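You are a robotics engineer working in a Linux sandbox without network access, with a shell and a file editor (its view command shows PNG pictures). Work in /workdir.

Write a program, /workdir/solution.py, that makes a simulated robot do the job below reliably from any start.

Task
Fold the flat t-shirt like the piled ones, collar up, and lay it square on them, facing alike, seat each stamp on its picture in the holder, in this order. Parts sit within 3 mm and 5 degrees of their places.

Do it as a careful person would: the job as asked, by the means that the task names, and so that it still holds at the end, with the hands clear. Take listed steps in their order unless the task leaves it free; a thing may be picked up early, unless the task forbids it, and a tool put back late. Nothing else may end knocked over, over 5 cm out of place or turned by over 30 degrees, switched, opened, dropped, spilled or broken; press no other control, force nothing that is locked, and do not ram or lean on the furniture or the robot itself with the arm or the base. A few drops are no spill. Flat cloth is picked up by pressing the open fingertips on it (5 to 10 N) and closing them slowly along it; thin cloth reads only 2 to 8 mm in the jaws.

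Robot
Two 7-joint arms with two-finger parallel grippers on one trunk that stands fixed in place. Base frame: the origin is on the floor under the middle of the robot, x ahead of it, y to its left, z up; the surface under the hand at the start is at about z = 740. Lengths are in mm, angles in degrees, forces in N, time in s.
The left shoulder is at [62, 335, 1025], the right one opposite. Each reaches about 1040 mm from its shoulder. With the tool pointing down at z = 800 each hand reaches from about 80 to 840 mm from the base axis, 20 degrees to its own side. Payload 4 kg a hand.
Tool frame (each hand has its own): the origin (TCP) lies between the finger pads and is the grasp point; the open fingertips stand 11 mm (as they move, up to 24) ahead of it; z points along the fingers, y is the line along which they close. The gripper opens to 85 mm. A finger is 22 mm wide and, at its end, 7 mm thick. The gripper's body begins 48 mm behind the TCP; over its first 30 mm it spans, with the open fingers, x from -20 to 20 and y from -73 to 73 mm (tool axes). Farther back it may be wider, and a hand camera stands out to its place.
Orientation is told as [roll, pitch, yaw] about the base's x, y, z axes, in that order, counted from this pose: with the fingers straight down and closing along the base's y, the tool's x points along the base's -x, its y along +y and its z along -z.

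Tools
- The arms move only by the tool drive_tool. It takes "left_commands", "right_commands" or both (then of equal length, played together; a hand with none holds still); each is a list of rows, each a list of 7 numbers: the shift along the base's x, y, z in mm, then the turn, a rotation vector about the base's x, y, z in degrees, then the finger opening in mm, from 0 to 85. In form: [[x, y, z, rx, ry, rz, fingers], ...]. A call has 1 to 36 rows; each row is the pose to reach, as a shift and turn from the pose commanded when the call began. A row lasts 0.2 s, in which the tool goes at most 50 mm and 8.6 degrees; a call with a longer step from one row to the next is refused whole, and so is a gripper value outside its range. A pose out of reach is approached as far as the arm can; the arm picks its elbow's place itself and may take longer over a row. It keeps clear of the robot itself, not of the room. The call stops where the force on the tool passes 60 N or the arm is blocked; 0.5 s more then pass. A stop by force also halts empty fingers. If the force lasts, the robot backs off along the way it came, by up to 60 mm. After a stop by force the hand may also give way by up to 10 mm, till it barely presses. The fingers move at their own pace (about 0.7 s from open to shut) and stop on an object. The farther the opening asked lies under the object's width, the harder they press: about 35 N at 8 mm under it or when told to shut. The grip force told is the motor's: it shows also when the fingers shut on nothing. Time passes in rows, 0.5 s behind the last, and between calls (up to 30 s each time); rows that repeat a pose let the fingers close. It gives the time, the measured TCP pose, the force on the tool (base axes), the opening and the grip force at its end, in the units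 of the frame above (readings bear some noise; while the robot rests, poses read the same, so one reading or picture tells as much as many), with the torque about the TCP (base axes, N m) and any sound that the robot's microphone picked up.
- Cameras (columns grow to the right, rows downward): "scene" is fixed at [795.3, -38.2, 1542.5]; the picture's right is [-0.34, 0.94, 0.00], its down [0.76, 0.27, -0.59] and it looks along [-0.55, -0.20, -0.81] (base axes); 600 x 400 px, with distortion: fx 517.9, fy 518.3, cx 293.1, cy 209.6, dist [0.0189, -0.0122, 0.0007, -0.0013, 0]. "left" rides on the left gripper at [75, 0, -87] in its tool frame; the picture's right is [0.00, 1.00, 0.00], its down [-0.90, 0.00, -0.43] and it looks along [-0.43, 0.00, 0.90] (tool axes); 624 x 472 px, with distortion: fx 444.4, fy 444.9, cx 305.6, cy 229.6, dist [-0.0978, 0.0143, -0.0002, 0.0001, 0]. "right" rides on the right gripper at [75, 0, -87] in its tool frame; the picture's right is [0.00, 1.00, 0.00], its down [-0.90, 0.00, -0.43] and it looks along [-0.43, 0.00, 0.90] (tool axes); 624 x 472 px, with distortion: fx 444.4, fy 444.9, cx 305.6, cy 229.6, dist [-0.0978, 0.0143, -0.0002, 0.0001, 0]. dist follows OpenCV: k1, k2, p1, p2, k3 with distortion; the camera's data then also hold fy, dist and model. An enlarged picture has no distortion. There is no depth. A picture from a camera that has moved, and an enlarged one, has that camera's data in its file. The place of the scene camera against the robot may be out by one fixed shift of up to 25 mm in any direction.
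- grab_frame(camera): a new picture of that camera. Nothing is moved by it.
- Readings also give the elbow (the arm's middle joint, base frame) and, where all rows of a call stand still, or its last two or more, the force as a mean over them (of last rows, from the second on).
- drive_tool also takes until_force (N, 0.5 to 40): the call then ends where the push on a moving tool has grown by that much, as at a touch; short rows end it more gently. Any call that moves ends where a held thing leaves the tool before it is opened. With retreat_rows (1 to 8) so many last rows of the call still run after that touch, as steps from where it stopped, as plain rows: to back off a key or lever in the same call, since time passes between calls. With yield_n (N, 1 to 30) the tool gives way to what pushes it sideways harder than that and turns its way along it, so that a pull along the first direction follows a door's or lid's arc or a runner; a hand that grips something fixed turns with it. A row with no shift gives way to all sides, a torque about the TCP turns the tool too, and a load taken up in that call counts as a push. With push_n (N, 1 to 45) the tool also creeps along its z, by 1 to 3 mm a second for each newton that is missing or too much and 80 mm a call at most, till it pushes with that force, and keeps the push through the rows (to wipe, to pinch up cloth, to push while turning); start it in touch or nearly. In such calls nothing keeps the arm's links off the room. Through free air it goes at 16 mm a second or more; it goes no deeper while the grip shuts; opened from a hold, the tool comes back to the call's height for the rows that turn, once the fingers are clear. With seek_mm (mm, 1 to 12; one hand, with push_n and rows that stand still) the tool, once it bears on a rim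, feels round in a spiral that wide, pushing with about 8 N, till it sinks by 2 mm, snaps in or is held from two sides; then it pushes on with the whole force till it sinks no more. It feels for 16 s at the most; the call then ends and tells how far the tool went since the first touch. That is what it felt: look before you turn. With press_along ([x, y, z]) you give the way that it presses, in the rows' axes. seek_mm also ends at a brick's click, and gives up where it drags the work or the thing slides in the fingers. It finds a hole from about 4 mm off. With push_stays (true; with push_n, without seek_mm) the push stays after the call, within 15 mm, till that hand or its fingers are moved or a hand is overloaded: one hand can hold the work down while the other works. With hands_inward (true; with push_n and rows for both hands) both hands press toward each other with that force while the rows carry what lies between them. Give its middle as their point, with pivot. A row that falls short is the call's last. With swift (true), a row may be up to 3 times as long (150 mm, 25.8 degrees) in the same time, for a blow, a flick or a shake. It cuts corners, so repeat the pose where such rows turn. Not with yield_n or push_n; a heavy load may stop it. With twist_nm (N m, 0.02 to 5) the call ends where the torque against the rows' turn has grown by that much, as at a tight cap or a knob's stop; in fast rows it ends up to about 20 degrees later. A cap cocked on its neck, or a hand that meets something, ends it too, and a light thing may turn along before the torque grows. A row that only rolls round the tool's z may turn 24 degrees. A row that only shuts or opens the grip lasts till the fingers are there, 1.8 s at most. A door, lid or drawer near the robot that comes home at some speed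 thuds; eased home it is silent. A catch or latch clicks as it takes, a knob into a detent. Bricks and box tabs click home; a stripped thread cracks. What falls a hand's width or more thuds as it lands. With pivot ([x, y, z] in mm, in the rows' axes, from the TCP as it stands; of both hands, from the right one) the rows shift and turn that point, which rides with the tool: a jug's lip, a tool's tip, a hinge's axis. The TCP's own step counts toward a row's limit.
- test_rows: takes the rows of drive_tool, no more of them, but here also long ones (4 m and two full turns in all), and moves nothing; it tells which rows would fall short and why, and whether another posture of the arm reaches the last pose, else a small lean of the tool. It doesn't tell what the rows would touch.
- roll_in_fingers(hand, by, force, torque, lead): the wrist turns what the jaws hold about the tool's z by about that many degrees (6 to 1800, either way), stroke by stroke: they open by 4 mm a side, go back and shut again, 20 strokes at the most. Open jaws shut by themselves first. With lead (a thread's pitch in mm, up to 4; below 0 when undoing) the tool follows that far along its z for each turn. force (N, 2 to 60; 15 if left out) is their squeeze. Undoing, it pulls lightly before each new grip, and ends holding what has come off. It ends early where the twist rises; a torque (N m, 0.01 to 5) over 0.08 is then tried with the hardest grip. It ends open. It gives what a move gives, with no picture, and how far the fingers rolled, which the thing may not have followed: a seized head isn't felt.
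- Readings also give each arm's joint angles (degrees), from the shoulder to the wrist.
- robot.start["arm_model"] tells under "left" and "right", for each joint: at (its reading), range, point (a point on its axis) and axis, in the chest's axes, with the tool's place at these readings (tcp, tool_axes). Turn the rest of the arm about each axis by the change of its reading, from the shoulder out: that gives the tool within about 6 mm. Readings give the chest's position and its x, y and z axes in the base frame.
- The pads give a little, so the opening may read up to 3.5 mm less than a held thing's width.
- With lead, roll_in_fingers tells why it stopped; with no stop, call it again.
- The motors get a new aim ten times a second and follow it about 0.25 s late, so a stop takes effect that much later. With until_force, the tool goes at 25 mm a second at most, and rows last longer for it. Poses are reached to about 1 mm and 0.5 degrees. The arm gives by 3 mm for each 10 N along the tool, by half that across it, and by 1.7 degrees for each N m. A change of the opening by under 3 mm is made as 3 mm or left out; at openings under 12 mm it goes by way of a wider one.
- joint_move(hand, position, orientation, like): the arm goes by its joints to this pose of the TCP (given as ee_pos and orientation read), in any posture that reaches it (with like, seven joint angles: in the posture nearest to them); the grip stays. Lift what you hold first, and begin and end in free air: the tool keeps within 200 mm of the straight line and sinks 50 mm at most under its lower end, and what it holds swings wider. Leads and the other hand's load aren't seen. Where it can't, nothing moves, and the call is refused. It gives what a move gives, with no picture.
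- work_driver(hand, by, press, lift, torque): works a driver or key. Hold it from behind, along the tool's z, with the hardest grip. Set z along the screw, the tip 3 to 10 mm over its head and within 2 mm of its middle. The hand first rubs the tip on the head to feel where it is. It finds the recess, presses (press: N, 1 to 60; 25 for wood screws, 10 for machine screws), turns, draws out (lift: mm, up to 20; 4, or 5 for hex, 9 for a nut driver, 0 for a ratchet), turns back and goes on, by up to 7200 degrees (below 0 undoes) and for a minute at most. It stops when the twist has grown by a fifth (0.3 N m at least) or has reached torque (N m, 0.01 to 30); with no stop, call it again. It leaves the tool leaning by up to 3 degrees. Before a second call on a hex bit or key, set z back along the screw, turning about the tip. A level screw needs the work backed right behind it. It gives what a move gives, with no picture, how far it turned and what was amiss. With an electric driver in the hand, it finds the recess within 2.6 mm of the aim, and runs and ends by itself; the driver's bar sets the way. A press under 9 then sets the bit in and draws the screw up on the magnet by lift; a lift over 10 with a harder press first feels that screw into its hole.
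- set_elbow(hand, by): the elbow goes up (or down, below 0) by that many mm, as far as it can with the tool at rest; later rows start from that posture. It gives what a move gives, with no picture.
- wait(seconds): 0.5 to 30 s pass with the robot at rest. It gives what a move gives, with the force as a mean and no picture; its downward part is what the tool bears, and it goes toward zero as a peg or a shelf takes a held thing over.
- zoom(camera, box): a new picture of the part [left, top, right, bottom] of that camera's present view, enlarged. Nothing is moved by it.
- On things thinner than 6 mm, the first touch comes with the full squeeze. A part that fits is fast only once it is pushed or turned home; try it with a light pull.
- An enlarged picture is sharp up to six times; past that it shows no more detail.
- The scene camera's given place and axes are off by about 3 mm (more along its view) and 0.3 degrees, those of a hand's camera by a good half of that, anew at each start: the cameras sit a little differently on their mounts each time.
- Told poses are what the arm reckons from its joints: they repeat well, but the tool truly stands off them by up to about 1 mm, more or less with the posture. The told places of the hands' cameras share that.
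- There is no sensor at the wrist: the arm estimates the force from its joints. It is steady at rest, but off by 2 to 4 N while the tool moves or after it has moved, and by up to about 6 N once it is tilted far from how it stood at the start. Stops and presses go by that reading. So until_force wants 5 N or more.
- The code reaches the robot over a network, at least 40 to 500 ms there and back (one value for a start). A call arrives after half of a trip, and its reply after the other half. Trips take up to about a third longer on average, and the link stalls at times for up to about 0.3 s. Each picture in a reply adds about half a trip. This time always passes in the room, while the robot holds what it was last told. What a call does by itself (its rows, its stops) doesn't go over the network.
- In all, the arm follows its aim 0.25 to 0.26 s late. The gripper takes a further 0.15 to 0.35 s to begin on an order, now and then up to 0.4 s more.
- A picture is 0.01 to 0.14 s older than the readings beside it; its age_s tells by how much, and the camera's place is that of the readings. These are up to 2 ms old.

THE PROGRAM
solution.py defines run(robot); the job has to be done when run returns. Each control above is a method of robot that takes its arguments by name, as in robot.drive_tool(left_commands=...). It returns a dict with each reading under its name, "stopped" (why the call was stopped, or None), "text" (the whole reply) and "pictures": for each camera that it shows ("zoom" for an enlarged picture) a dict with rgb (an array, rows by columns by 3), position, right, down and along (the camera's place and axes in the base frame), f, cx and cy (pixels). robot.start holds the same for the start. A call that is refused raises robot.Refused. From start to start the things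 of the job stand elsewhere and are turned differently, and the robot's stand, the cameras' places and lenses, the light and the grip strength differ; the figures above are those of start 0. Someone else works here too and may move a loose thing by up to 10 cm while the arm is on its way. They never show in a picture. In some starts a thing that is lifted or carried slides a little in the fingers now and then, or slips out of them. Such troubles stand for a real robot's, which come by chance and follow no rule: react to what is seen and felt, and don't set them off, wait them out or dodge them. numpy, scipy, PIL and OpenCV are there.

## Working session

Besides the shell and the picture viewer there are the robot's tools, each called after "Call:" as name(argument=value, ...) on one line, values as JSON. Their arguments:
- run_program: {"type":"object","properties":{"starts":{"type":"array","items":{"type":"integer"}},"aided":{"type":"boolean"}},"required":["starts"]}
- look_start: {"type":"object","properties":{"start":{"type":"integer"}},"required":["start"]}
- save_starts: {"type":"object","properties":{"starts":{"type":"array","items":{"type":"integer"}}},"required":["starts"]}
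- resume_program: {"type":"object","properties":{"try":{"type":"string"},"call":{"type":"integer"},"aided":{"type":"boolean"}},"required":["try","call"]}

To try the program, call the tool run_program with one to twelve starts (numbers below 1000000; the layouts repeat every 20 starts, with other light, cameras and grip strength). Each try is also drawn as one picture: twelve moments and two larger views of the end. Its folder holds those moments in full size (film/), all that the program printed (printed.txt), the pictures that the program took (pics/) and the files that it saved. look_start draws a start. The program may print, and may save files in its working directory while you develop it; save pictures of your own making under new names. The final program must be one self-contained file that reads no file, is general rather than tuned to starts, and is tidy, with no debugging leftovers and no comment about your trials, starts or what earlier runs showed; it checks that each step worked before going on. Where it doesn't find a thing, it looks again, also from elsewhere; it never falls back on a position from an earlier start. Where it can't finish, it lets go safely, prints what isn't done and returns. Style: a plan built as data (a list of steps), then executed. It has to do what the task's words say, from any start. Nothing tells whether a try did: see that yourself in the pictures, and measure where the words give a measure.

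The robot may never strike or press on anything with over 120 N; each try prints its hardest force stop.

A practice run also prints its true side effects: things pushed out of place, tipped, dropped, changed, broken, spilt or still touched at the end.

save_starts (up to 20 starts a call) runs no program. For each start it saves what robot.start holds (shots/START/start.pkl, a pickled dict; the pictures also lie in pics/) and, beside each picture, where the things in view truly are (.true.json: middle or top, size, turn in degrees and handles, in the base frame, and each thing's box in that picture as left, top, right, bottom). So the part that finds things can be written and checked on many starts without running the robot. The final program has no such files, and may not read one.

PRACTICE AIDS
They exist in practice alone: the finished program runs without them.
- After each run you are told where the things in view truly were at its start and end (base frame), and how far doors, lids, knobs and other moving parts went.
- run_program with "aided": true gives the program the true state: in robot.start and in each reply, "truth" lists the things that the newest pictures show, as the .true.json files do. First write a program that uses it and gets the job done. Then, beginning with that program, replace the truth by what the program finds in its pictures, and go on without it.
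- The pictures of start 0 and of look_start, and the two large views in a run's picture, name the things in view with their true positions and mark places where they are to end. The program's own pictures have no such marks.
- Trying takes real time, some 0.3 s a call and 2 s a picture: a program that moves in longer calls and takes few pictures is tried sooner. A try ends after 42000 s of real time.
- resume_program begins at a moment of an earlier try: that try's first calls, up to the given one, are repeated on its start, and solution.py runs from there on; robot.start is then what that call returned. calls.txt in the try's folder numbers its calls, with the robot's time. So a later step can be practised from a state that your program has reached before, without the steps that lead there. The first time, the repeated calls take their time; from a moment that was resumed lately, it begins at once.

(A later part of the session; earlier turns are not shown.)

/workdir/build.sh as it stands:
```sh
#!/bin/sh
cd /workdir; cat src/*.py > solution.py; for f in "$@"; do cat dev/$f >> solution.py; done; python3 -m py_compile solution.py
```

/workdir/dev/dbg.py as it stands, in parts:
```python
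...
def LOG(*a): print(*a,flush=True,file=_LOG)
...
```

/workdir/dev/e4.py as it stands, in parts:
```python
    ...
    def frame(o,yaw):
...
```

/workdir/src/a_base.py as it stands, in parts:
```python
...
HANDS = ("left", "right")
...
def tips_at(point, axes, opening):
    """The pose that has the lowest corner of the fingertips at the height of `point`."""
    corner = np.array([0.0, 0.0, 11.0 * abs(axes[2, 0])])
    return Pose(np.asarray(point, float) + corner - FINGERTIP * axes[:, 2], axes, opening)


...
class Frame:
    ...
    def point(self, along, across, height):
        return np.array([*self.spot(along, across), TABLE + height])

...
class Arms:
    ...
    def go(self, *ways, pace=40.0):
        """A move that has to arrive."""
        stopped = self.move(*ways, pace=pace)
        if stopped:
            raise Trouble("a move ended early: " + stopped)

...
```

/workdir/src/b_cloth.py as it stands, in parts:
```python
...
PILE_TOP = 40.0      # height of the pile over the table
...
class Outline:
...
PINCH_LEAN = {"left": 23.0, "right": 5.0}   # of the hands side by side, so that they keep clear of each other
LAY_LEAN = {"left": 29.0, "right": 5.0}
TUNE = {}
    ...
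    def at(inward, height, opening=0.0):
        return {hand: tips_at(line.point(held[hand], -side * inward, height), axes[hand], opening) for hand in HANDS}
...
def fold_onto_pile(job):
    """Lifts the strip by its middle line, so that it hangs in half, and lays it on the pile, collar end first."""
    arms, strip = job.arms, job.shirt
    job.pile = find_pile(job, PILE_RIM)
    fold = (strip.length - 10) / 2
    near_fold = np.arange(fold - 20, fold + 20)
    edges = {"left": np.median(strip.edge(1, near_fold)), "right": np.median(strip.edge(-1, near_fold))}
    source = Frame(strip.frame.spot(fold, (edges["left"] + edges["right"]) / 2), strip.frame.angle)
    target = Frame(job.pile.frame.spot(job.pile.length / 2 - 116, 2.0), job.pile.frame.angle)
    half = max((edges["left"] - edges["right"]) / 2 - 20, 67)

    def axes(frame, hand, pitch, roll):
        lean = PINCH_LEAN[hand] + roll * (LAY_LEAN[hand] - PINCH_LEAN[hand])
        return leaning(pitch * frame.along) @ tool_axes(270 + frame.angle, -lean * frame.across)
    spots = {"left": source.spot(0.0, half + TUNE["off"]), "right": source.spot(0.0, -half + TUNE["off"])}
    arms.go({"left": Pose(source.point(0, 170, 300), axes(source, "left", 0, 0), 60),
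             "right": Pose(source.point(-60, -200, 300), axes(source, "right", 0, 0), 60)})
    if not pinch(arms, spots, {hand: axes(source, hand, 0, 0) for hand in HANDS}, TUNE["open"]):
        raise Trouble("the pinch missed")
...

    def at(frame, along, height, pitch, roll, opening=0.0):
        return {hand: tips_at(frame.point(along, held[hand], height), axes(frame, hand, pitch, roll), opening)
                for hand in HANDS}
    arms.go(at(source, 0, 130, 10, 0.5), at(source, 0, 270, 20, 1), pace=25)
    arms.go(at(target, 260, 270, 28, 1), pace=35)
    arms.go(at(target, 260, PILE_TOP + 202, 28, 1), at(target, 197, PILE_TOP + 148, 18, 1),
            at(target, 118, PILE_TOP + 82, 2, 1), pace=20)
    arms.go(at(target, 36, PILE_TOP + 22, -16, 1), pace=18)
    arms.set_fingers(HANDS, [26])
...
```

```bash
cd /workdir; cat dev/dbg.py dev/t1.py dev/v.py dev/t5.py dev/t4.py; echo ------; cat dev/ev.py dev/sum.py dev/st.py; python3 dev/sum.py 019; python3 dev/ev.py 019 4
```

```text
# ---- development only
import time as _time, sys as _sys
_T0=_time.time(); _drive=Arms.drive; _N=[0]; HOOK=[None]; _LOG=open('dbg.txt','w')
def _logged(self,rows,**o):
    r=_drive(self,rows,**o); L=self.readings; f=lambda v:' '.join('%.0f'%x for x in v)
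    fr=_sys._getframe(1)
    while fr.f_code.co_name in ('move','go','set_fingers'): fr=fr.f_back
    print('  #%s t%.0f w%.0f'%(fr.f_code.co_name[:8],L['time_s'],_time.time()-_T0),' | '.join('%s %s F %s op %.1f E %s j7 %.0f'%(h[0],f(self.tips(h)),f(L[h+'_force']),L[h+'_opening'],f(L[h+'_elbow']),L[h+'_joint angles'][6]) for h in rows),(r or '')[:160],flush=True,file=_LOG)
    if HOOK[0]: HOOK[0](self,fr.f_code.co_name,rows,o)
    return r
Arms.drive=_logged
def zoom_at(arms,P,half):
    pic=arms.robot.start['pictures'].get('scene') or arms.picture('scene')
    arms.robot.start['pictures']['scene']=pic
    x,y=project(pic,P); r=half*pic['f']/((np.array(P)-pic['position'])@pic['along'])
    x=np.clip(x,r,600-r); y=np.clip(y,r*.75,400-r*.75)
    if x>-1e3: arms.robot.zoom(camera='scene',box=[int(max(0,x-r)),int(max(0,y-r*.75)),int(min(600,x+r)),int(min(400,y+r*.75))])
def hook_cloth(arms,name,rows,o):
    if name in ('tuck_side','fold_onto_pile') and arms.asked['left']==0:
        P=(arms.tips('left')+arms.tips('right'))/2; P[2]=(P[2]+740)/2
        zoom_at(arms,P,300)
def LOG(*a): print(*a,flush=True,file=_LOG)
np.set_printoptions(suppress=True,precision=1,linewidth=200)
def hook_fold(arms,name,rows,o):
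    if name=='fold_onto_pile' and arms.asked['left']==0: hook_cloth(arms,name,rows,o)
HOOK[0]=hook_fold

VARIANTS={17: (20, 30, 10, 3, 1, 12, 1, 12, 0, 60), 37: (20, 30, 10, 3, 1, 12, 1, 12, -6, 60), 57: (20, 30, 10, 3, 1, 12, 1, 12, 0, 70), 77: (17, 28, 7, 2, 1, 12, 1, 12, -3, 64), 12: (20, 30, 10, 3, 1, 12, 1, 12, -6, 60), 14: (20, 30, 10, 3, 1, 12, 1, 12, 0, 70), 3: (20, 30, 10, 3, 1, 12, 1, 12, 0, 60), 6: (17, 28, 7, 2, 1, 12, 1, 12, -3, 64), 32: (20, 30, 10, 3, 1, 12, 1, 12, 0, 60), 34: (20, 30, 10, 3, 1, 12, 1, 12, -6, 60), 10: (20, 30, 10, 3, 1, 12, 1, 12, 0, 70), 18: (17, 28, 7, 2, 1, 12, 1, 12, -3, 64)}

import os as _os, re as _re, json as _json
PATHS={'A':([(140,172)],[(95,135),(35,50)]),
 'B':([(15,70),(55,130),(115,170),(145,178)],[(95,135),(35,50)]),
 'C':([(15,70),(55,130),(115,172),(175,180)],[(150,150),(60,62),(30,35)]),
 'D':([(175,180)],[(150,150),(60,62),(30,35)]),
 'E':([(20,90),(70,160),(165,195)],[(150,150),(60,62),(30,35)])}
def _variant(job):
    s=int(_os.getcwd().split('start')[-1])
    v=VARIANTS[s]; LOG('variant',s,v)
    PINCH_LEAN.update(left=v[0],right=v[2]); LAY_LEAN.update(left=v[1],right=v[3]); job.v=v
    TUNE.update(off=v[8],open=v[9])
def _truth(job,frame,cam):
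    r=job.arms.robot.grab_frame(camera=cam)
    for t in r.get('truth',[]):
        if 'stamped' in t['name']: LOG('TRUTH top',t['top_z'],'corners',*[(*frame.local(c).round().astype(int).tolist(),int(c[2]-740)) for c in t['own_corners']+[t['neck']]])
def _eval(job):
    F=job.pile.frame
    _truth(job,F,'right')
    zoom_at(job.arms,F.point(115,0,50),170)
    LOG('PILE',*F.origin,F.angle,job.pile.length,job.pile.width(40,170))
    job.arms.move({'right':Pose(np.array([700,-330,1060.]),tool_axes(180),85)})
    ax=tool_axes(270,(0,-52))
    job.arms.move({'left':Pose(F.point(115,260,260),ax,85)},{'left':Pose(F.point(115,230,75),ax,85)})
    job.arms.picture('left')
def _tuck(job,side,k):
    tuck_side(job,side,*job.v[k:k+2]); s=job.shirt
    _truth(job,Frame(s.frame.spot(0,s.collar),s.frame.angle),'scene')
PLAN=[("v",_variant,()),("survey",survey,()),("l",_tuck,(1,4)),("r",_tuck,(-1,6)),("fold",fold_onto_pile,()),("eval",_eval,())]

def _short(job):
    take_posture(job.arms); job.pile=find_pile(job,PILE_RIM)
PLAN=[("survey",_short,()),("read",read_holder,()),("find",find_stamps,())]+[("seat",seat_stamp,(i,)) for i in range(3)]
------
"""usage: ev.py run -> dev/m.jpg rectified final views with the pile's rectangle"""
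import sys,glob,re,json; sys.path.insert(0,'dev')
from cam import load
exec(open('src/a_base.py').read()+open('src/b_cloth.py').read())
tiles=[]
for d in sorted(glob.glob(f'runs/{sys.argv[1]}_*'),key=lambda d:int(d.split('start')[1])):
    t=open(d+'/dbg.txt').read()
    m=re.search(r'PILE (.*)',t)
    if not m: continue
    x,y,a,L,W=map(float,m.group(1).split()); F=Frame((x,y),a)
    files=sorted(glob.glob(d+'/pics/*_right.png')); 
    m=re.search(r'FINAL (\d+)',t)
    p=load(files[-2] if "TRUTH" in t else files[-1])
    u,v=np.meshgrid(np.arange(270,-40,-.8),np.arange(140,-140,-.8),indexing='ij')
    P=np.concatenate([F.spot(u,v),np.full(u.shape+(1,),TABLE+54)],-1)
    im=np.stack([sample(p,p['rgb'][...,c].astype(np.float32),P) for c in range(3)],-1)
    im=np.clip(im*200/np.percentile(im,95),0,255).astype(np.uint8).copy()
    px=lambda u,v:(int((140-v)/.8),int((270-u)/.8))
    cv2.rectangle(im,px(L/2+114.5,94.5),px(L/2-114.5,-94.5),(255,0,0),1)
    v=re.search(r'variant (.*)',t)
    cv2.putText(im,(v.group(1) if v else d[5:]).replace(' ',''),(2,14),0,.45,(0,0,255),1)
    tiles.append(im)
n=int(sys.argv[2]) if len(sys.argv)>2 else 5
while len(tiles)%n: tiles.append(np.zeros_like(tiles[0]))
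cv2.imwrite('dev/m.jpg',np.vstack([np.hstack(tiles[i:i+n]) for i in range(0,len(tiles),n)])[...,::-1],[1,92])
"""usage: sum.py run -> one line per start: middle pinch readings, final outline in the pile's frame"""
import sys,glob,re,json; sys.path.insert(0,'dev')
from cam import load
exec(open('src/a_base.py').read()+open('src/b_cloth.py').read())
for d in sorted(glob.glob(f'runs/{sys.argv[1]}_*'),key=lambda d:int(d.split('start')[1])):
    t=open(d+'/dbg.txt').read(); v=re.search(r'variant (.*)',t); m=re.search(r'PILE (.*)',t)
    name=(v.group(1) if v else d[5:]).replace(' ','')
    if not m: print(name,open(d+'/printed.txt').read().splitlines()[-1]); continue
    x,y,a,L,W=map(float,m.group(1).split()); F=Frame(Frame((x,y),a).spot(L/2-114.5,0),a)
    ops=re.findall(r'op ([\d.]+)',[l for l in t.splitlines() if '#pinch' in l][-1])
    best=None
    for f in sorted(glob.glob(d+'/pics/*_right.png')):
        p=load(f)
        if abs(p['position'][2]-1170)<15: best=p
    b=min(cloth_blobs(best,54),key=lambda b:np.linalg.norm(b.middle-F.spot(115,0))); r=F.local(b.rim)
    e=lambda s,u0,u1:(s*r[(r[:,0]>u0)&(r[:,0]<u1),1]).max()
    T=re.findall(r'TRUTH top (\S+) corners (.*)',t); T=T[-1] if T else ('','')
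    print(name.ljust(40),*ops,'| L %.0f %.0f %.0f R %.0f %.0f %.0f | u %.0f..%.0f W %.0f fill %.2f |'%(e(1,10,40),e(1,90,130),e(1,150,240),e(-1,10,40),e(-1,90,130),e(-1,150,240),r[:,0].min(),r[:,0].max(),np.ptp(r[:,1]),b.area/np.prod(np.ptp(r,axis=0))),T[0][:3],*re.findall(r'\(\S+ (\S+),',T[1]))
"""usage: st.py run -> where the side folds landed"""
import sys,glob,re,json; sys.path.insert(0,'dev')
from cam import load
exec(open('src/a_base.py').read()+open('src/b_cloth.py').read())
for d in sorted(glob.glob(f'runs/{sys.argv[1]}_*'),key=lambda d:int(d.split('start')[1])):
    t=open(d+'/dbg.txt').read(); v=re.search(r'variant (.*)',t)
    O=[]
    for f in sorted(glob.glob(d+'/pics/*_left.png'))[1:]:
        p=load(f)
        if p['along'][2]>-.9: continue
        b=[b for b in cloth_blobs(p,5.) if b.whole and b.area>45000 and np.ptp(b.rim[:,0])>300]
        if b: O.append(Outline(b[0]))
    if len(O)<3: continue
    a,s=O[-2],O[-1]
    R=[(20,60),(200,240),(350,390)]
    med=lambda o,side,r:np.median(o.edge(side,np.arange(*r)))
    print((v.group(1) if v else d[5:]).replace(' ','').ljust(44),'1st: hem %.0f mid %.0f sh %.0f'%(a.width(20,60)-168,a.width(190,225)-168,med(a,1,R[2])-a.collar),
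      '| strip',*['%.0f'%s.width(*r) for r in R],'| sh L %.0f R %.0f'%(med(s,1,R[2])-s.collar,s.collar-med(s,-1,R[2])),'body %.0f'%O[0].width(30,200))
3(20,30,10,3,1,12,1,12,0,60)             8.4 7.7 | L 84 98 112 R 88 89 100 | u -7..234 W 212 fill 0.80 | 825 68 -62 63 -4 18
6(17,28,7,2,1,12,1,12,-3,64)             7.3 7.6 | L 84 95 101 R 88 99 108 | u -5..233 W 209 fill 0.82 | 818 25 -42 36 -36 8
10(20,30,10,3,1,12,1,12,0,70)            6.8 7.5 | L 83 97 100 R 86 91 98 | u -8..226 W 198 fill 0.85 | 814 35 -29 64 -29 -3
12(20,30,10,3,1,12,1,12,-6,60)           7.6 7.6 | L 84 102 107 R 90 96 101 | u -2..232 W 207 fill 0.84 | 824 60 -47 29 -20 18
14(20,30,10,3,1,12,1,12,0,70)            8.0 7.1 | L 93 102 103 R 91 97 100 | u -9..230 W 203 fill 0.87 | 818 64 -43 43 -3 0
17(20,30,10,3,1,12,1,12,0,60)            7.1 8.0 | L 83 99 106 R 95 113 122 | u 4..228 W 228 fill 0.82 | 820 38 -40 20 -12 -16
18(17,28,7,2,1,12,1,12,-3,64)            6.5 11.2 | L 93 89 88 R 91 126 123 | u -13..228 W 219 fill 0.80 | 828 34 -87 -32 -12 -20
32(20,30,10,3,1,12,1,12,0,60)            6.8 6.4 | L 86 91 97 R 91 110 116 | u -5..227 W 213 fill 0.85 | 818 39 -104 30 -41 -6
34(20,30,10,3,1,12,1,12,-6,60)           7.2 8.7 | L 97 102 104 R 91 98 104 | u -14..228 W 208 fill 0.86 | 815 60 -44 39 -2 12
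37(20,30,10,3,1,12,1,12,-6,60)           8.1 8.1 | L 91 102 108 R 88 96 105 | u -5..230 W 213 fill 0.85 | 815 53 -34 47 -21 -9
57(20,30,10,3,1,12,1,12,0,70)            8.4 7.2 | L 87 105 107 R 89 98 101 | u -11..225 W 208 fill 0.86 | 815 30 -44 53 -3 -7
77(17,28,7,2,1,12,1,12,-3,64)            7.2 6.8 | L 91 103 105 R 95 102 106 | u -3..231 W 212 fill 0.86 | 815 66 -33 30 -8 2
```

View /workdir/dev/m.jpg

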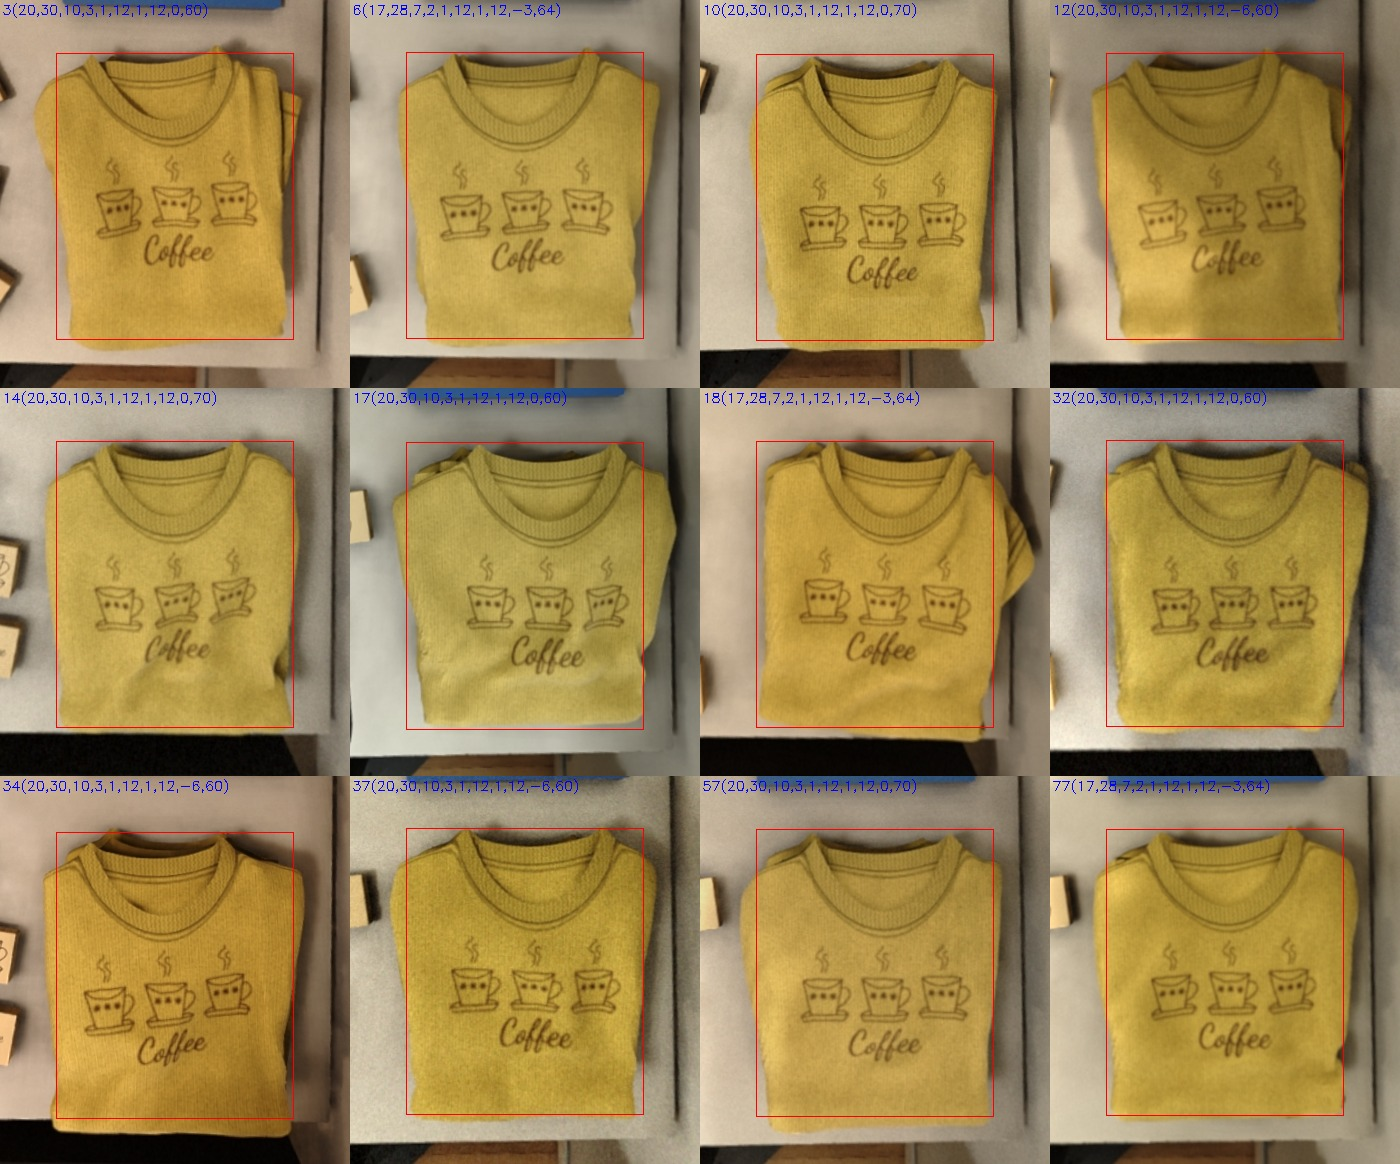

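```bash
cd /workdir; python3 dev/st.py 019; echo; python3 dev/sum.py 018; python3 dev/st.py 018; cat runs/019_start10/dbg.txt | cut -c1-220; cat runs/019_start10/printed.txt | cut -c1-600
```

```text
3(20,30,10,3,1,12,1,12,0,60)                 1st: hem 65 mid 69 sh 76 | strip 181 171 157 | sh L 73 R 83 body 330
6(17,28,7,2,1,12,1,12,-3,64)                 1st: hem 73 mid 74 sh 74 | strip 171 165 156 | sh L 76 R 80 body 330
10(20,30,10,3,1,12,1,12,0,70)                1st: hem 74 mid 70 sh 71 | strip 169 167 162 | sh L 85 R 77 body 333
12(20,30,10,3,1,12,1,12,-6,60)               1st: hem 74 mid 74 sh 80 | strip 175 175 167 | sh L 79 R 88 body 331
14(20,30,10,3,1,12,1,12,0,70)                1st: hem 69 mid 68 sh 76 | strip 178 180 174 | sh L 90 R 83 body 330
17(20,30,10,3,1,12,1,12,0,60)                1st: hem 74 mid 70 sh 77 | strip 176 176 175 | sh L 95 R 80 body 328
18(17,28,7,2,1,12,1,12,-3,64)                1st: hem 69 mid 69 sh 78 | strip 176 174 174 | sh L 89 R 85 body 331
32(20,30,10,3,1,12,1,12,0,60)                1st: hem 70 mid 71 sh 74 | strip 179 167 163 | sh L 85 R 78 body 328
34(20,30,10,3,1,12,1,12,-6,60)               1st: hem 61 mid 65 sh 75 | strip 188 185 176 | sh L 83 R 92 body 331
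37(20,30,10,3,1,12,1,12,-6,60)               1st: hem 76 mid 71 sh 77 | strip 173 173 173 | sh L 95 R 78 body 327
57(20,30,10,3,1,12,1,12,0,70)                1st: hem 75 mid 71 sh 75 | strip 169 170 169 | sh L 93 R 76 body 328
77(17,28,7,2,1,12,1,12,-3,64)                1st: hem 71 mid 74 sh 76 | strip 182 186 182 | sh L 97 R 85 body 330

0(24,36,15,4,2,4,2,4,'C')                7.2 8.4 | L 88 97 103 R 92 101 104 | u 2..236 W 207 fill 0.87 | 820 44 -54 50 -18 -6
1(20,30,10,3,2,4,2,4,'C')                6.9 8.8 | L 88 94 100 R 89 97 97 | u -13..228 W 197 fill 0.85 | 818 34 -32 39 -23 5
2(20,30,10,3,2,4,2,4,'E')                6.8 8.4 | L 92 104 110 R 83 93 101 | u 3..236 W 211 fill 0.84 | 819 68 -46 41 -42 16
3(24,36,15,4,2,4,2,4,'B') not done: fold a move ended early: a hand fell short of its aim
6(24,36,15,4,2,4,2,4,'A') not done: fold a move ended early: a hand fell short of its aim
7(24,36,15,4,2,4,2,4,'E')                6.7 6.7 | L 86 103 110 R 97 106 118 | u 2..239 W 228 fill 0.80 | 817 66 -37 15 -3 1
9(24,32,12,4,2,4,2,4,'E')                7.7 8.4 | L 90 102 106 R 105 122 125 | u -8..230 W 231 fill 0.85 | 816 106 -55 -5 11 0
11(24,36,15,4,2,4,2,4,'D')               5.8 7.0 | L 87 91 96 R 90 94 97 | u 4..237 W 193 fill 0.88 | 821 34 -29 52 39 4
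12(24,32,12,4,2,4,2,4,'A')               5.1 6.8 | L 95 107 114 R 109 118 118 | u 0..233 W 233 fill 0.86 | 820 121 -90 1 13 -20
14(24,32,12,4,2,4,2,4,'B')               4.8 8.3 | L 94 102 109 R 100 109 115 | u 1..235 W 223 fill 0.86 | 820 42 -53 20 19 -16
17(24,32,12,4,2,4,2,4,'C')               4.8 7.1 | L 83 87 92 R 95 114 125 | u 8..236 W 217 fill 0.85 | 816 64 -52 -8 -17 -13
19(24,32,12,4,2,4,2,4,'D')               6.8 7.2 | L 84 92 101 R 91 104 109 | u 2..235 W 209 fill 0.86 | 821 31 -40 23 26 -3
0(24,36,15,4,2,4,2,4,'C')                    1st: hem 72 mid 75 sh 80 | strip 173 173 175 | sh L 87 R 88 body 328
1(20,30,10,3,2,4,2,4,'C')                    1st: hem 68 mid 70 sh 80 | strip 173 173 173 | sh L 85 R 89 body 329
2(20,30,10,3,2,4,2,4,'E')                    1st: hem 47 mid 50 sh 66 | strip 178 171 167 | sh L 68 R 100 body 328
3(24,36,15,4,2,4,2,4,'B')                    1st: hem 87 mid 87 sh 81 | strip 190 190 188 | sh L 101 R 86 body 330
6(24,36,15,4,2,4,2,4,'A')                    1st: hem 91 mid 92 sh 87 | strip 189 184 175 | sh L 97 R 78 body 330
7(24,36,15,4,2,4,2,4,'E')                    1st: hem 63 mid 64 sh 88 | strip 180 183 184 | sh L 89 R 95 body 329
9(24,32,12,4,2,4,2,4,'E')                    1st: hem 58 mid 61 sh 79 | strip 203 197 192 | sh L 84 R 109 body 330
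11(24,36,15,4,2,4,2,4,'D')                   1st: hem 77 mid 80 sh 82 | strip 161 161 166 | sh L 79 R 86 body 328
12(24,32,12,4,2,4,2,4,'A')                   1st: hem 83 mid 91 sh 94 | strip 205 202 198 | sh L 112 R 86 body 331
14(24,32,12,4,2,4,2,4,'B')                   1st: hem 82 mid 87 sh 81 | strip 178 193 189 | sh L 96 R 92 body 330
17(24,32,12,4,2,4,2,4,'C')                   1st: hem 70 mid 75 sh 85 | strip 171 171 168 | sh L 84 R 84 body 328
19(24,32,12,4,2,4,2,4,'D')                   1st: hem 79 mid 78 sh 77 | strip 167 166 166 | sh L 80 R 86 body 328
variant 10 (20, 30, 10, 3, 1, 12, 1, 12, 0, 70)
  #take_pos t2 w2 l 480 198 1056 F 1 0 -1 op 85.2 E 195 328 1423 j7 157 | r 450 -260 1036 F 0 1 2 op 85.2 E 210 -462 1395 j7 141 
  #find_clo t22 w14 r 445 -310 1047 F -1 0 2 op 85.2 E 81 -318 1445 j7 -0 
  #find_clo t24 w16 l 499 99 1179 F 1 1 -2 op 85.2 E 118 301 1441 j7 -40 
  #pinch t29 w19 l 760 146 779 F 1 1 -0 op 42.5 E 393 244 1266 j7 -28 | r 370 156 775 F -0 1 2 op 42.5 E 178 -21 1285 j7 -43 
  #pinch t30 w22 l 758 146 749 F 1 0 -0 op 42.5 E 403 241 1252 j7 -28 | r 369 156 745 F -0 0 3 op 42.5 E 186 -13 1271 j7 -43 
  #pinch t42 w308 l 765 143 746 F -1 1 7 op 4.8 E 407 240 1246 j7 -28 | r 370 157 742 F 0 -0 7 op 4.5 E 187 -12 1269 j7 -43 
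  #tuck_sid t45 w376 l 760 -28 915 F 1 0 -1 op 4.8 E 374 147 1237 j7 -33 | r 364 -20 916 F -0 2 2 op 4.5 E 139 -171 1406 j7 -34 
  #tuck_sid t48 w431 l 766 116 780 F 0 1 0 op 4.8 E 395 225 1256 j7 -28 | r 369 127 774 F 0 0 3 op 4.5 E 180 -33 1298 j7 -41 
  #tuck_sid t50 w488 l 767 147 755 F -0 -0 -0 op 4.8 E 405 241 1250 j7 -26 | r 369 158 751 F -0 -1 3 op 4.5 E 184 -13 1273 j7 -43 
  #tuck_sid t51 w526 l 767 148 755 F 1 -0 -1 op 19.5 E 405 241 1250 j7 -26 | r 370 158 750 F -1 -0 2 op 20.5 E 184 -13 1273 j7 -43 
  #tuck_sid t52 w542 l 767 151 784 F 2 -1 -1 op 19.5 E 396 248 1265 j7 -25 | r 370 162 781 F -1 0 0 op 20.5 E 179 -21 1285 j7 -44 
  #tuck_sid t55 w546 l 766 151 944 F 2 0 -0 op 19.5 E 365 291 1312 j7 -27 | r 370 162 939 F -1 0 3 op 20.5 E 163 -65 1335 j7 -48 
  #tuck_sid t60 w548 r 487 -330 1049 F -1 -0 2 op 85.2 E 122 -290 1439 j7 2 
  #find_clo t62 w550 l 532 70 1178 F 1 -0 -0 op 85.2 E 171 287 1429 j7 -43 
TRUTH top 763.0 corners (-8, 18, 2) (1, -167, 2) (347, -247, 2) (329, -71, 1) (427, -6, 2)
  #pinch t67 w555 l 760 24 779 F 1 0 -0 op 42.0 E 407 192 1219 j7 -46 | r 375 18 775 F -1 -1 3 op 42.0 E 193 -88 1342 j7 -28 
  #pinch t69 w564 l 759 23 749 F 2 -0 0 op 42.0 E 413 189 1205 j7 -47 | r 375 17 745 F -0 2 2 op 42.0 E 206 -76 1327 j7 -26 
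  #pinch t77 w703 l 766 22 746 F 0 0 8 op 4.5 E 415 187 1199 j7 -47 | r 376 18 742 F 1 1 8 op 4.8 E 209 -75 1325 j7 -26 
  #tuck_sid t80 w765 l 763 200 916 F 1 1 1 op 4.0 E 365 321 1315 j7 -28 | r 373 192 917 F -1 -0 1 op 4.8 E 172 -40 1309 j7 -48 
  #tuck_sid t83 w836 l 769 53 779 F 1 1 -0 op 4.0 E 409 207 1226 j7 -43 | r 376 48 774 F 0 1 2 op 4.8 E 194 -77 1333 j7 -31 
  #tuck_sid t84 w866 l 768 22 754 F 0 1 -0 op 4.5 E 414 185 1201 j7 -45 | r 376 16 751 F 1 1 2 op 4.8 E 205 -80 1331 j7 -26 
  #tuck_sid t86 w885 l 768 21 754 F 2 0 -1 op 20.5 E 414 185 1201 j7 -45 | r 376 16 751 F -2 -0 2 op 19.5 E 204 -78 1330 j7 -27 
  #tuck_sid t87 w902 l 768 18 784 F 2 0 -1 op 20.5 E 410 190 1212 j7 -44 | r 376 13 780 F -2 1 0 op 19.5 E 193 -94 1347 j7 -27 
  #tuck_sid t89 w905 l 768 18 945 F 1 -1 -0 op 20.0 E 383 193 1256 j7 -36 | r 376 12 940 F 2 1 2 op 19.5 E 146 -161 1401 j7 -35 
  #tuck_sid t93 w907 r 487 -329 1047 F -1 1 2 op 85.2 E 123 -290 1439 j7 1 
  #find_clo t96 w909 l 538 56 1178 F 2 -0 -2 op 85.2 E 181 279 1425 j7 -44 
TRUTH top 764.0 corners (0, 23, 2) (3, -7, 1) (344, 68, 5) (331, -64, 1) (431, -2, 2)
  #find_clo t98 w912 r 487 -330 1048 F -1 3 3 op 85.2 E 122 -292 1439 j7 3 
  #fold_ont t103 w916 l 580 245 1017 F 0 2 -1 op 60.5 E 274 362 1386 j7 -86 | r 521 -121 1016 F -2 0 2 op 60.5 E 233 -191 1382 j7 66 
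  #pinch t105 w918 l 580 151 779 F -0 2 -0 op 70.5 E 366 324 1314 j7 -83 | r 579 17 777 F -0 -0 3 op 70.5 E 332 -79 1225 j7 56 
  #pinch t107 w925 l 580 151 749 F 1 2 -0 op 70.5 E 380 329 1298 j7 -81 | r 580 17 748 F 0 -1 5 op 70.5 E 338 -73 1208 j7 56 
  #pinch t118 w1176 l 582 146 747 F -0 -1 7 op 6.8 E 382 326 1296 j7 -81 | r 581 17 746 F -2 -0 7 op 7.5 E 338 -73 1208 j7 56 
  #fold_ont t122 w1251 l 580 149 1009 F 1 0 -1 op 6.8 E 204 364 1419 j7 -71 | r 579 16 1006 F -1 2 1 op 6.8 E 212 -142 1370 j7 52 
  #fold_ont t126 w1326 l 593 -295 1016 F 1 0 -1 op 6.8 E 255 105 1322 j7 -126 | r 590 -425 1011 F -0 0 2 op 6.8 E 158 -323 1434 j7 110 
  #fold_ont t130 w1400 l 450 -294 868 F -0 2 -0 op 6.8 E 287 106 1299 j7 -126 | r 448 -423 862 F -0 1 3 op 6.8 E 227 -317 1411 j7 112 
  #fold_ont t133 w1445 l 369 -292 807 F 0 1 -0 op 6.5 E 329 105 1257 j7 -125 | r 365 -421 803 F 2 1 3 op 6.8 E 294 -312 1374 j7 110 
  #fold_ont t135 w1477 l 369 -292 807 F 0 2 -0 op 25.5 E 329 105 1257 j7 -125 | r 366 -421 803 F 0 -0 2 op 25.5 E 294 -312 1374 j7 110 
  #fold_ont t136 w1490 l 361 -290 845 F 0 1 -1 op 25.5 E 312 111 1281 j7 -128 | r 359 -421 840 F -1 -2 0 op 25.5 E 261 -312 1394 j7 109 
  #fold_ont t138 w1493 l 413 -292 975 F 0 1 -2 op 25.5 E 279 125 1320 j7 -134 | r 409 -422 971 F -1 -0 2 op 25.5 E 184 -315 1427 j7 107 
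  #fold_ont t142 w1495 l 480 199 1056 F 1 -0 -1 op 85.2 E 185 303 1426 j7 -88 | r 450 -259 1036 F -2 -1 1 op 85.2 E 146 -292 1435 j7 65 
  #find_clo t145 w1497 r 489 -331 1048 F -1 2 1 op 85.2 E 123 -296 1439 j7 1 
TRUTH top 814.0 corners (205, 35, 47) (207, -29, 49) (150, 64, 64) (154, -29, 54) (210, -3, 50)
PILE 334.90526494772683 -354.80918284338276 -1.4479756593267008 224.56964305862206 181.21870146792168
  #_eval t149 w1502 r 699 -329 1036 F -2 1 1 op 85.2 E 401 -307 1270 j7 5 
  #_eval t153 w1504 l 456 -146 800 F 0 0 0 op 85.2 E 425 330 1235 j7 -32 
pile: 222 x 183 mm at 446, -358, turned -1.5 degrees
shirt: 452 x 521 mm at 576, 70, turned -0.2 degrees
shirt: 446 x 332 mm at 581, 56, turned -0.8 degrees
shirt: 450 x 172 mm at 585, 84, turned -0.1 degrees
top: 237 x 202 mm at 441, -356, turned -0.1 degrees
```

```bash
cd /workdir
python3 - <<'E'
import re
s=open('src/b_cloth.py').read()
s=s.replace('''    half = max((edges["left"] - edges["right"]) / 2 - 20, 67)
''','''    half = TUNE["half"]
''')
s=s.replace('''    def at(frame, along, height, pitch, roll, opening=0.0):
        return {hand: tips_at(frame.point(along, held[hand], height), axes(frame, hand, pitch, roll), opening)
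                for hand in HANDS}
    arms.go(at(source, 0, 130, 10, 0.5), at(source, 0, 270, 20, 1), pace=25)
    arms.go(at(target, 260, 270, 28, 1), pace=35)
    arms.go(at(target, 260, PILE_TOP + 202, 28, 1), at(target, 197, PILE_TOP + 148, 18, 1),
            at(target, 118, PILE_TOP + 82, 2, 1), pace=20)
''','''    def at(frame, along, height, pitch, roll, opening=0.0, gather=0.0):
        return {hand: tips_at(frame.point(along, held[hand] - np.sign(held[hand]) * gather * TUNE["gather"], height),
                              axes(frame, hand, pitch, roll), opening) for hand in HANDS}
    arms.go(at(source, 0, 130, 10, 0.8, 0, 0.7), at(source, 0, 270, 20, 1, 0, 1), pace=25)
    arms.go(at(target, 260, 270, 28, 1, 0, 1), pace=35)
    arms.go(at(target, 260, PILE_TOP + 202, 28, 1, 0, 1), at(target, 197, PILE_TOP + 148, 18, 1, 0, 1),
            at(target, 118, PILE_TOP + 82, 2, 1, 0, 0.5), pace=20)
''')
open('src/b_cloth.py','w').write(s)
s=open('dev/t5.py').read()
s=s.replace('''    v=VARIANTS[s]; LOG('variant',s,v)
    PINCH_LEAN.update(left=v[0],right=v[2]); LAY_LEAN.update(left=v[1],right=v[3]); job.v=v
    TUNE.update(off=v[8],open=v[9])''','''    n=VARIANTS[s]; TUNE.update(BASE); TUNE.update(KINDS[n]); LOG('variant',s,n); v=TUNE['lean']+TUNE['spread']
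    PINCH_LEAN.update(left=v[0],right=v[2]); LAY_LEAN.update(left=v[1],right=v[3]); job.v=v''')
open('dev/t5.py','w').write(s)
E
cat > dev/v.py <<'E'

BASE=dict(lean=(20,30,8,3),spread=(1,6,1,6),off=0,open=80,half=67,gather=0)
KINDS=dict(A={},B=dict(open=70,gather=20,lean=(20,36,8,3)),C=dict(half=58,lean=(24,32,3,2)),D=dict(half=58,gather=14,lean=(24,36,3,2)))
VARIANTS={17:'A',3:'A',12:'A',37:'B',23:'B',32:'B',57:'C',43:'C',52:'C',77:'D',63:'D',72:'D'}
E
./build.sh dbg.py t1.py v.py t5.py
```

```text
(no output)
```

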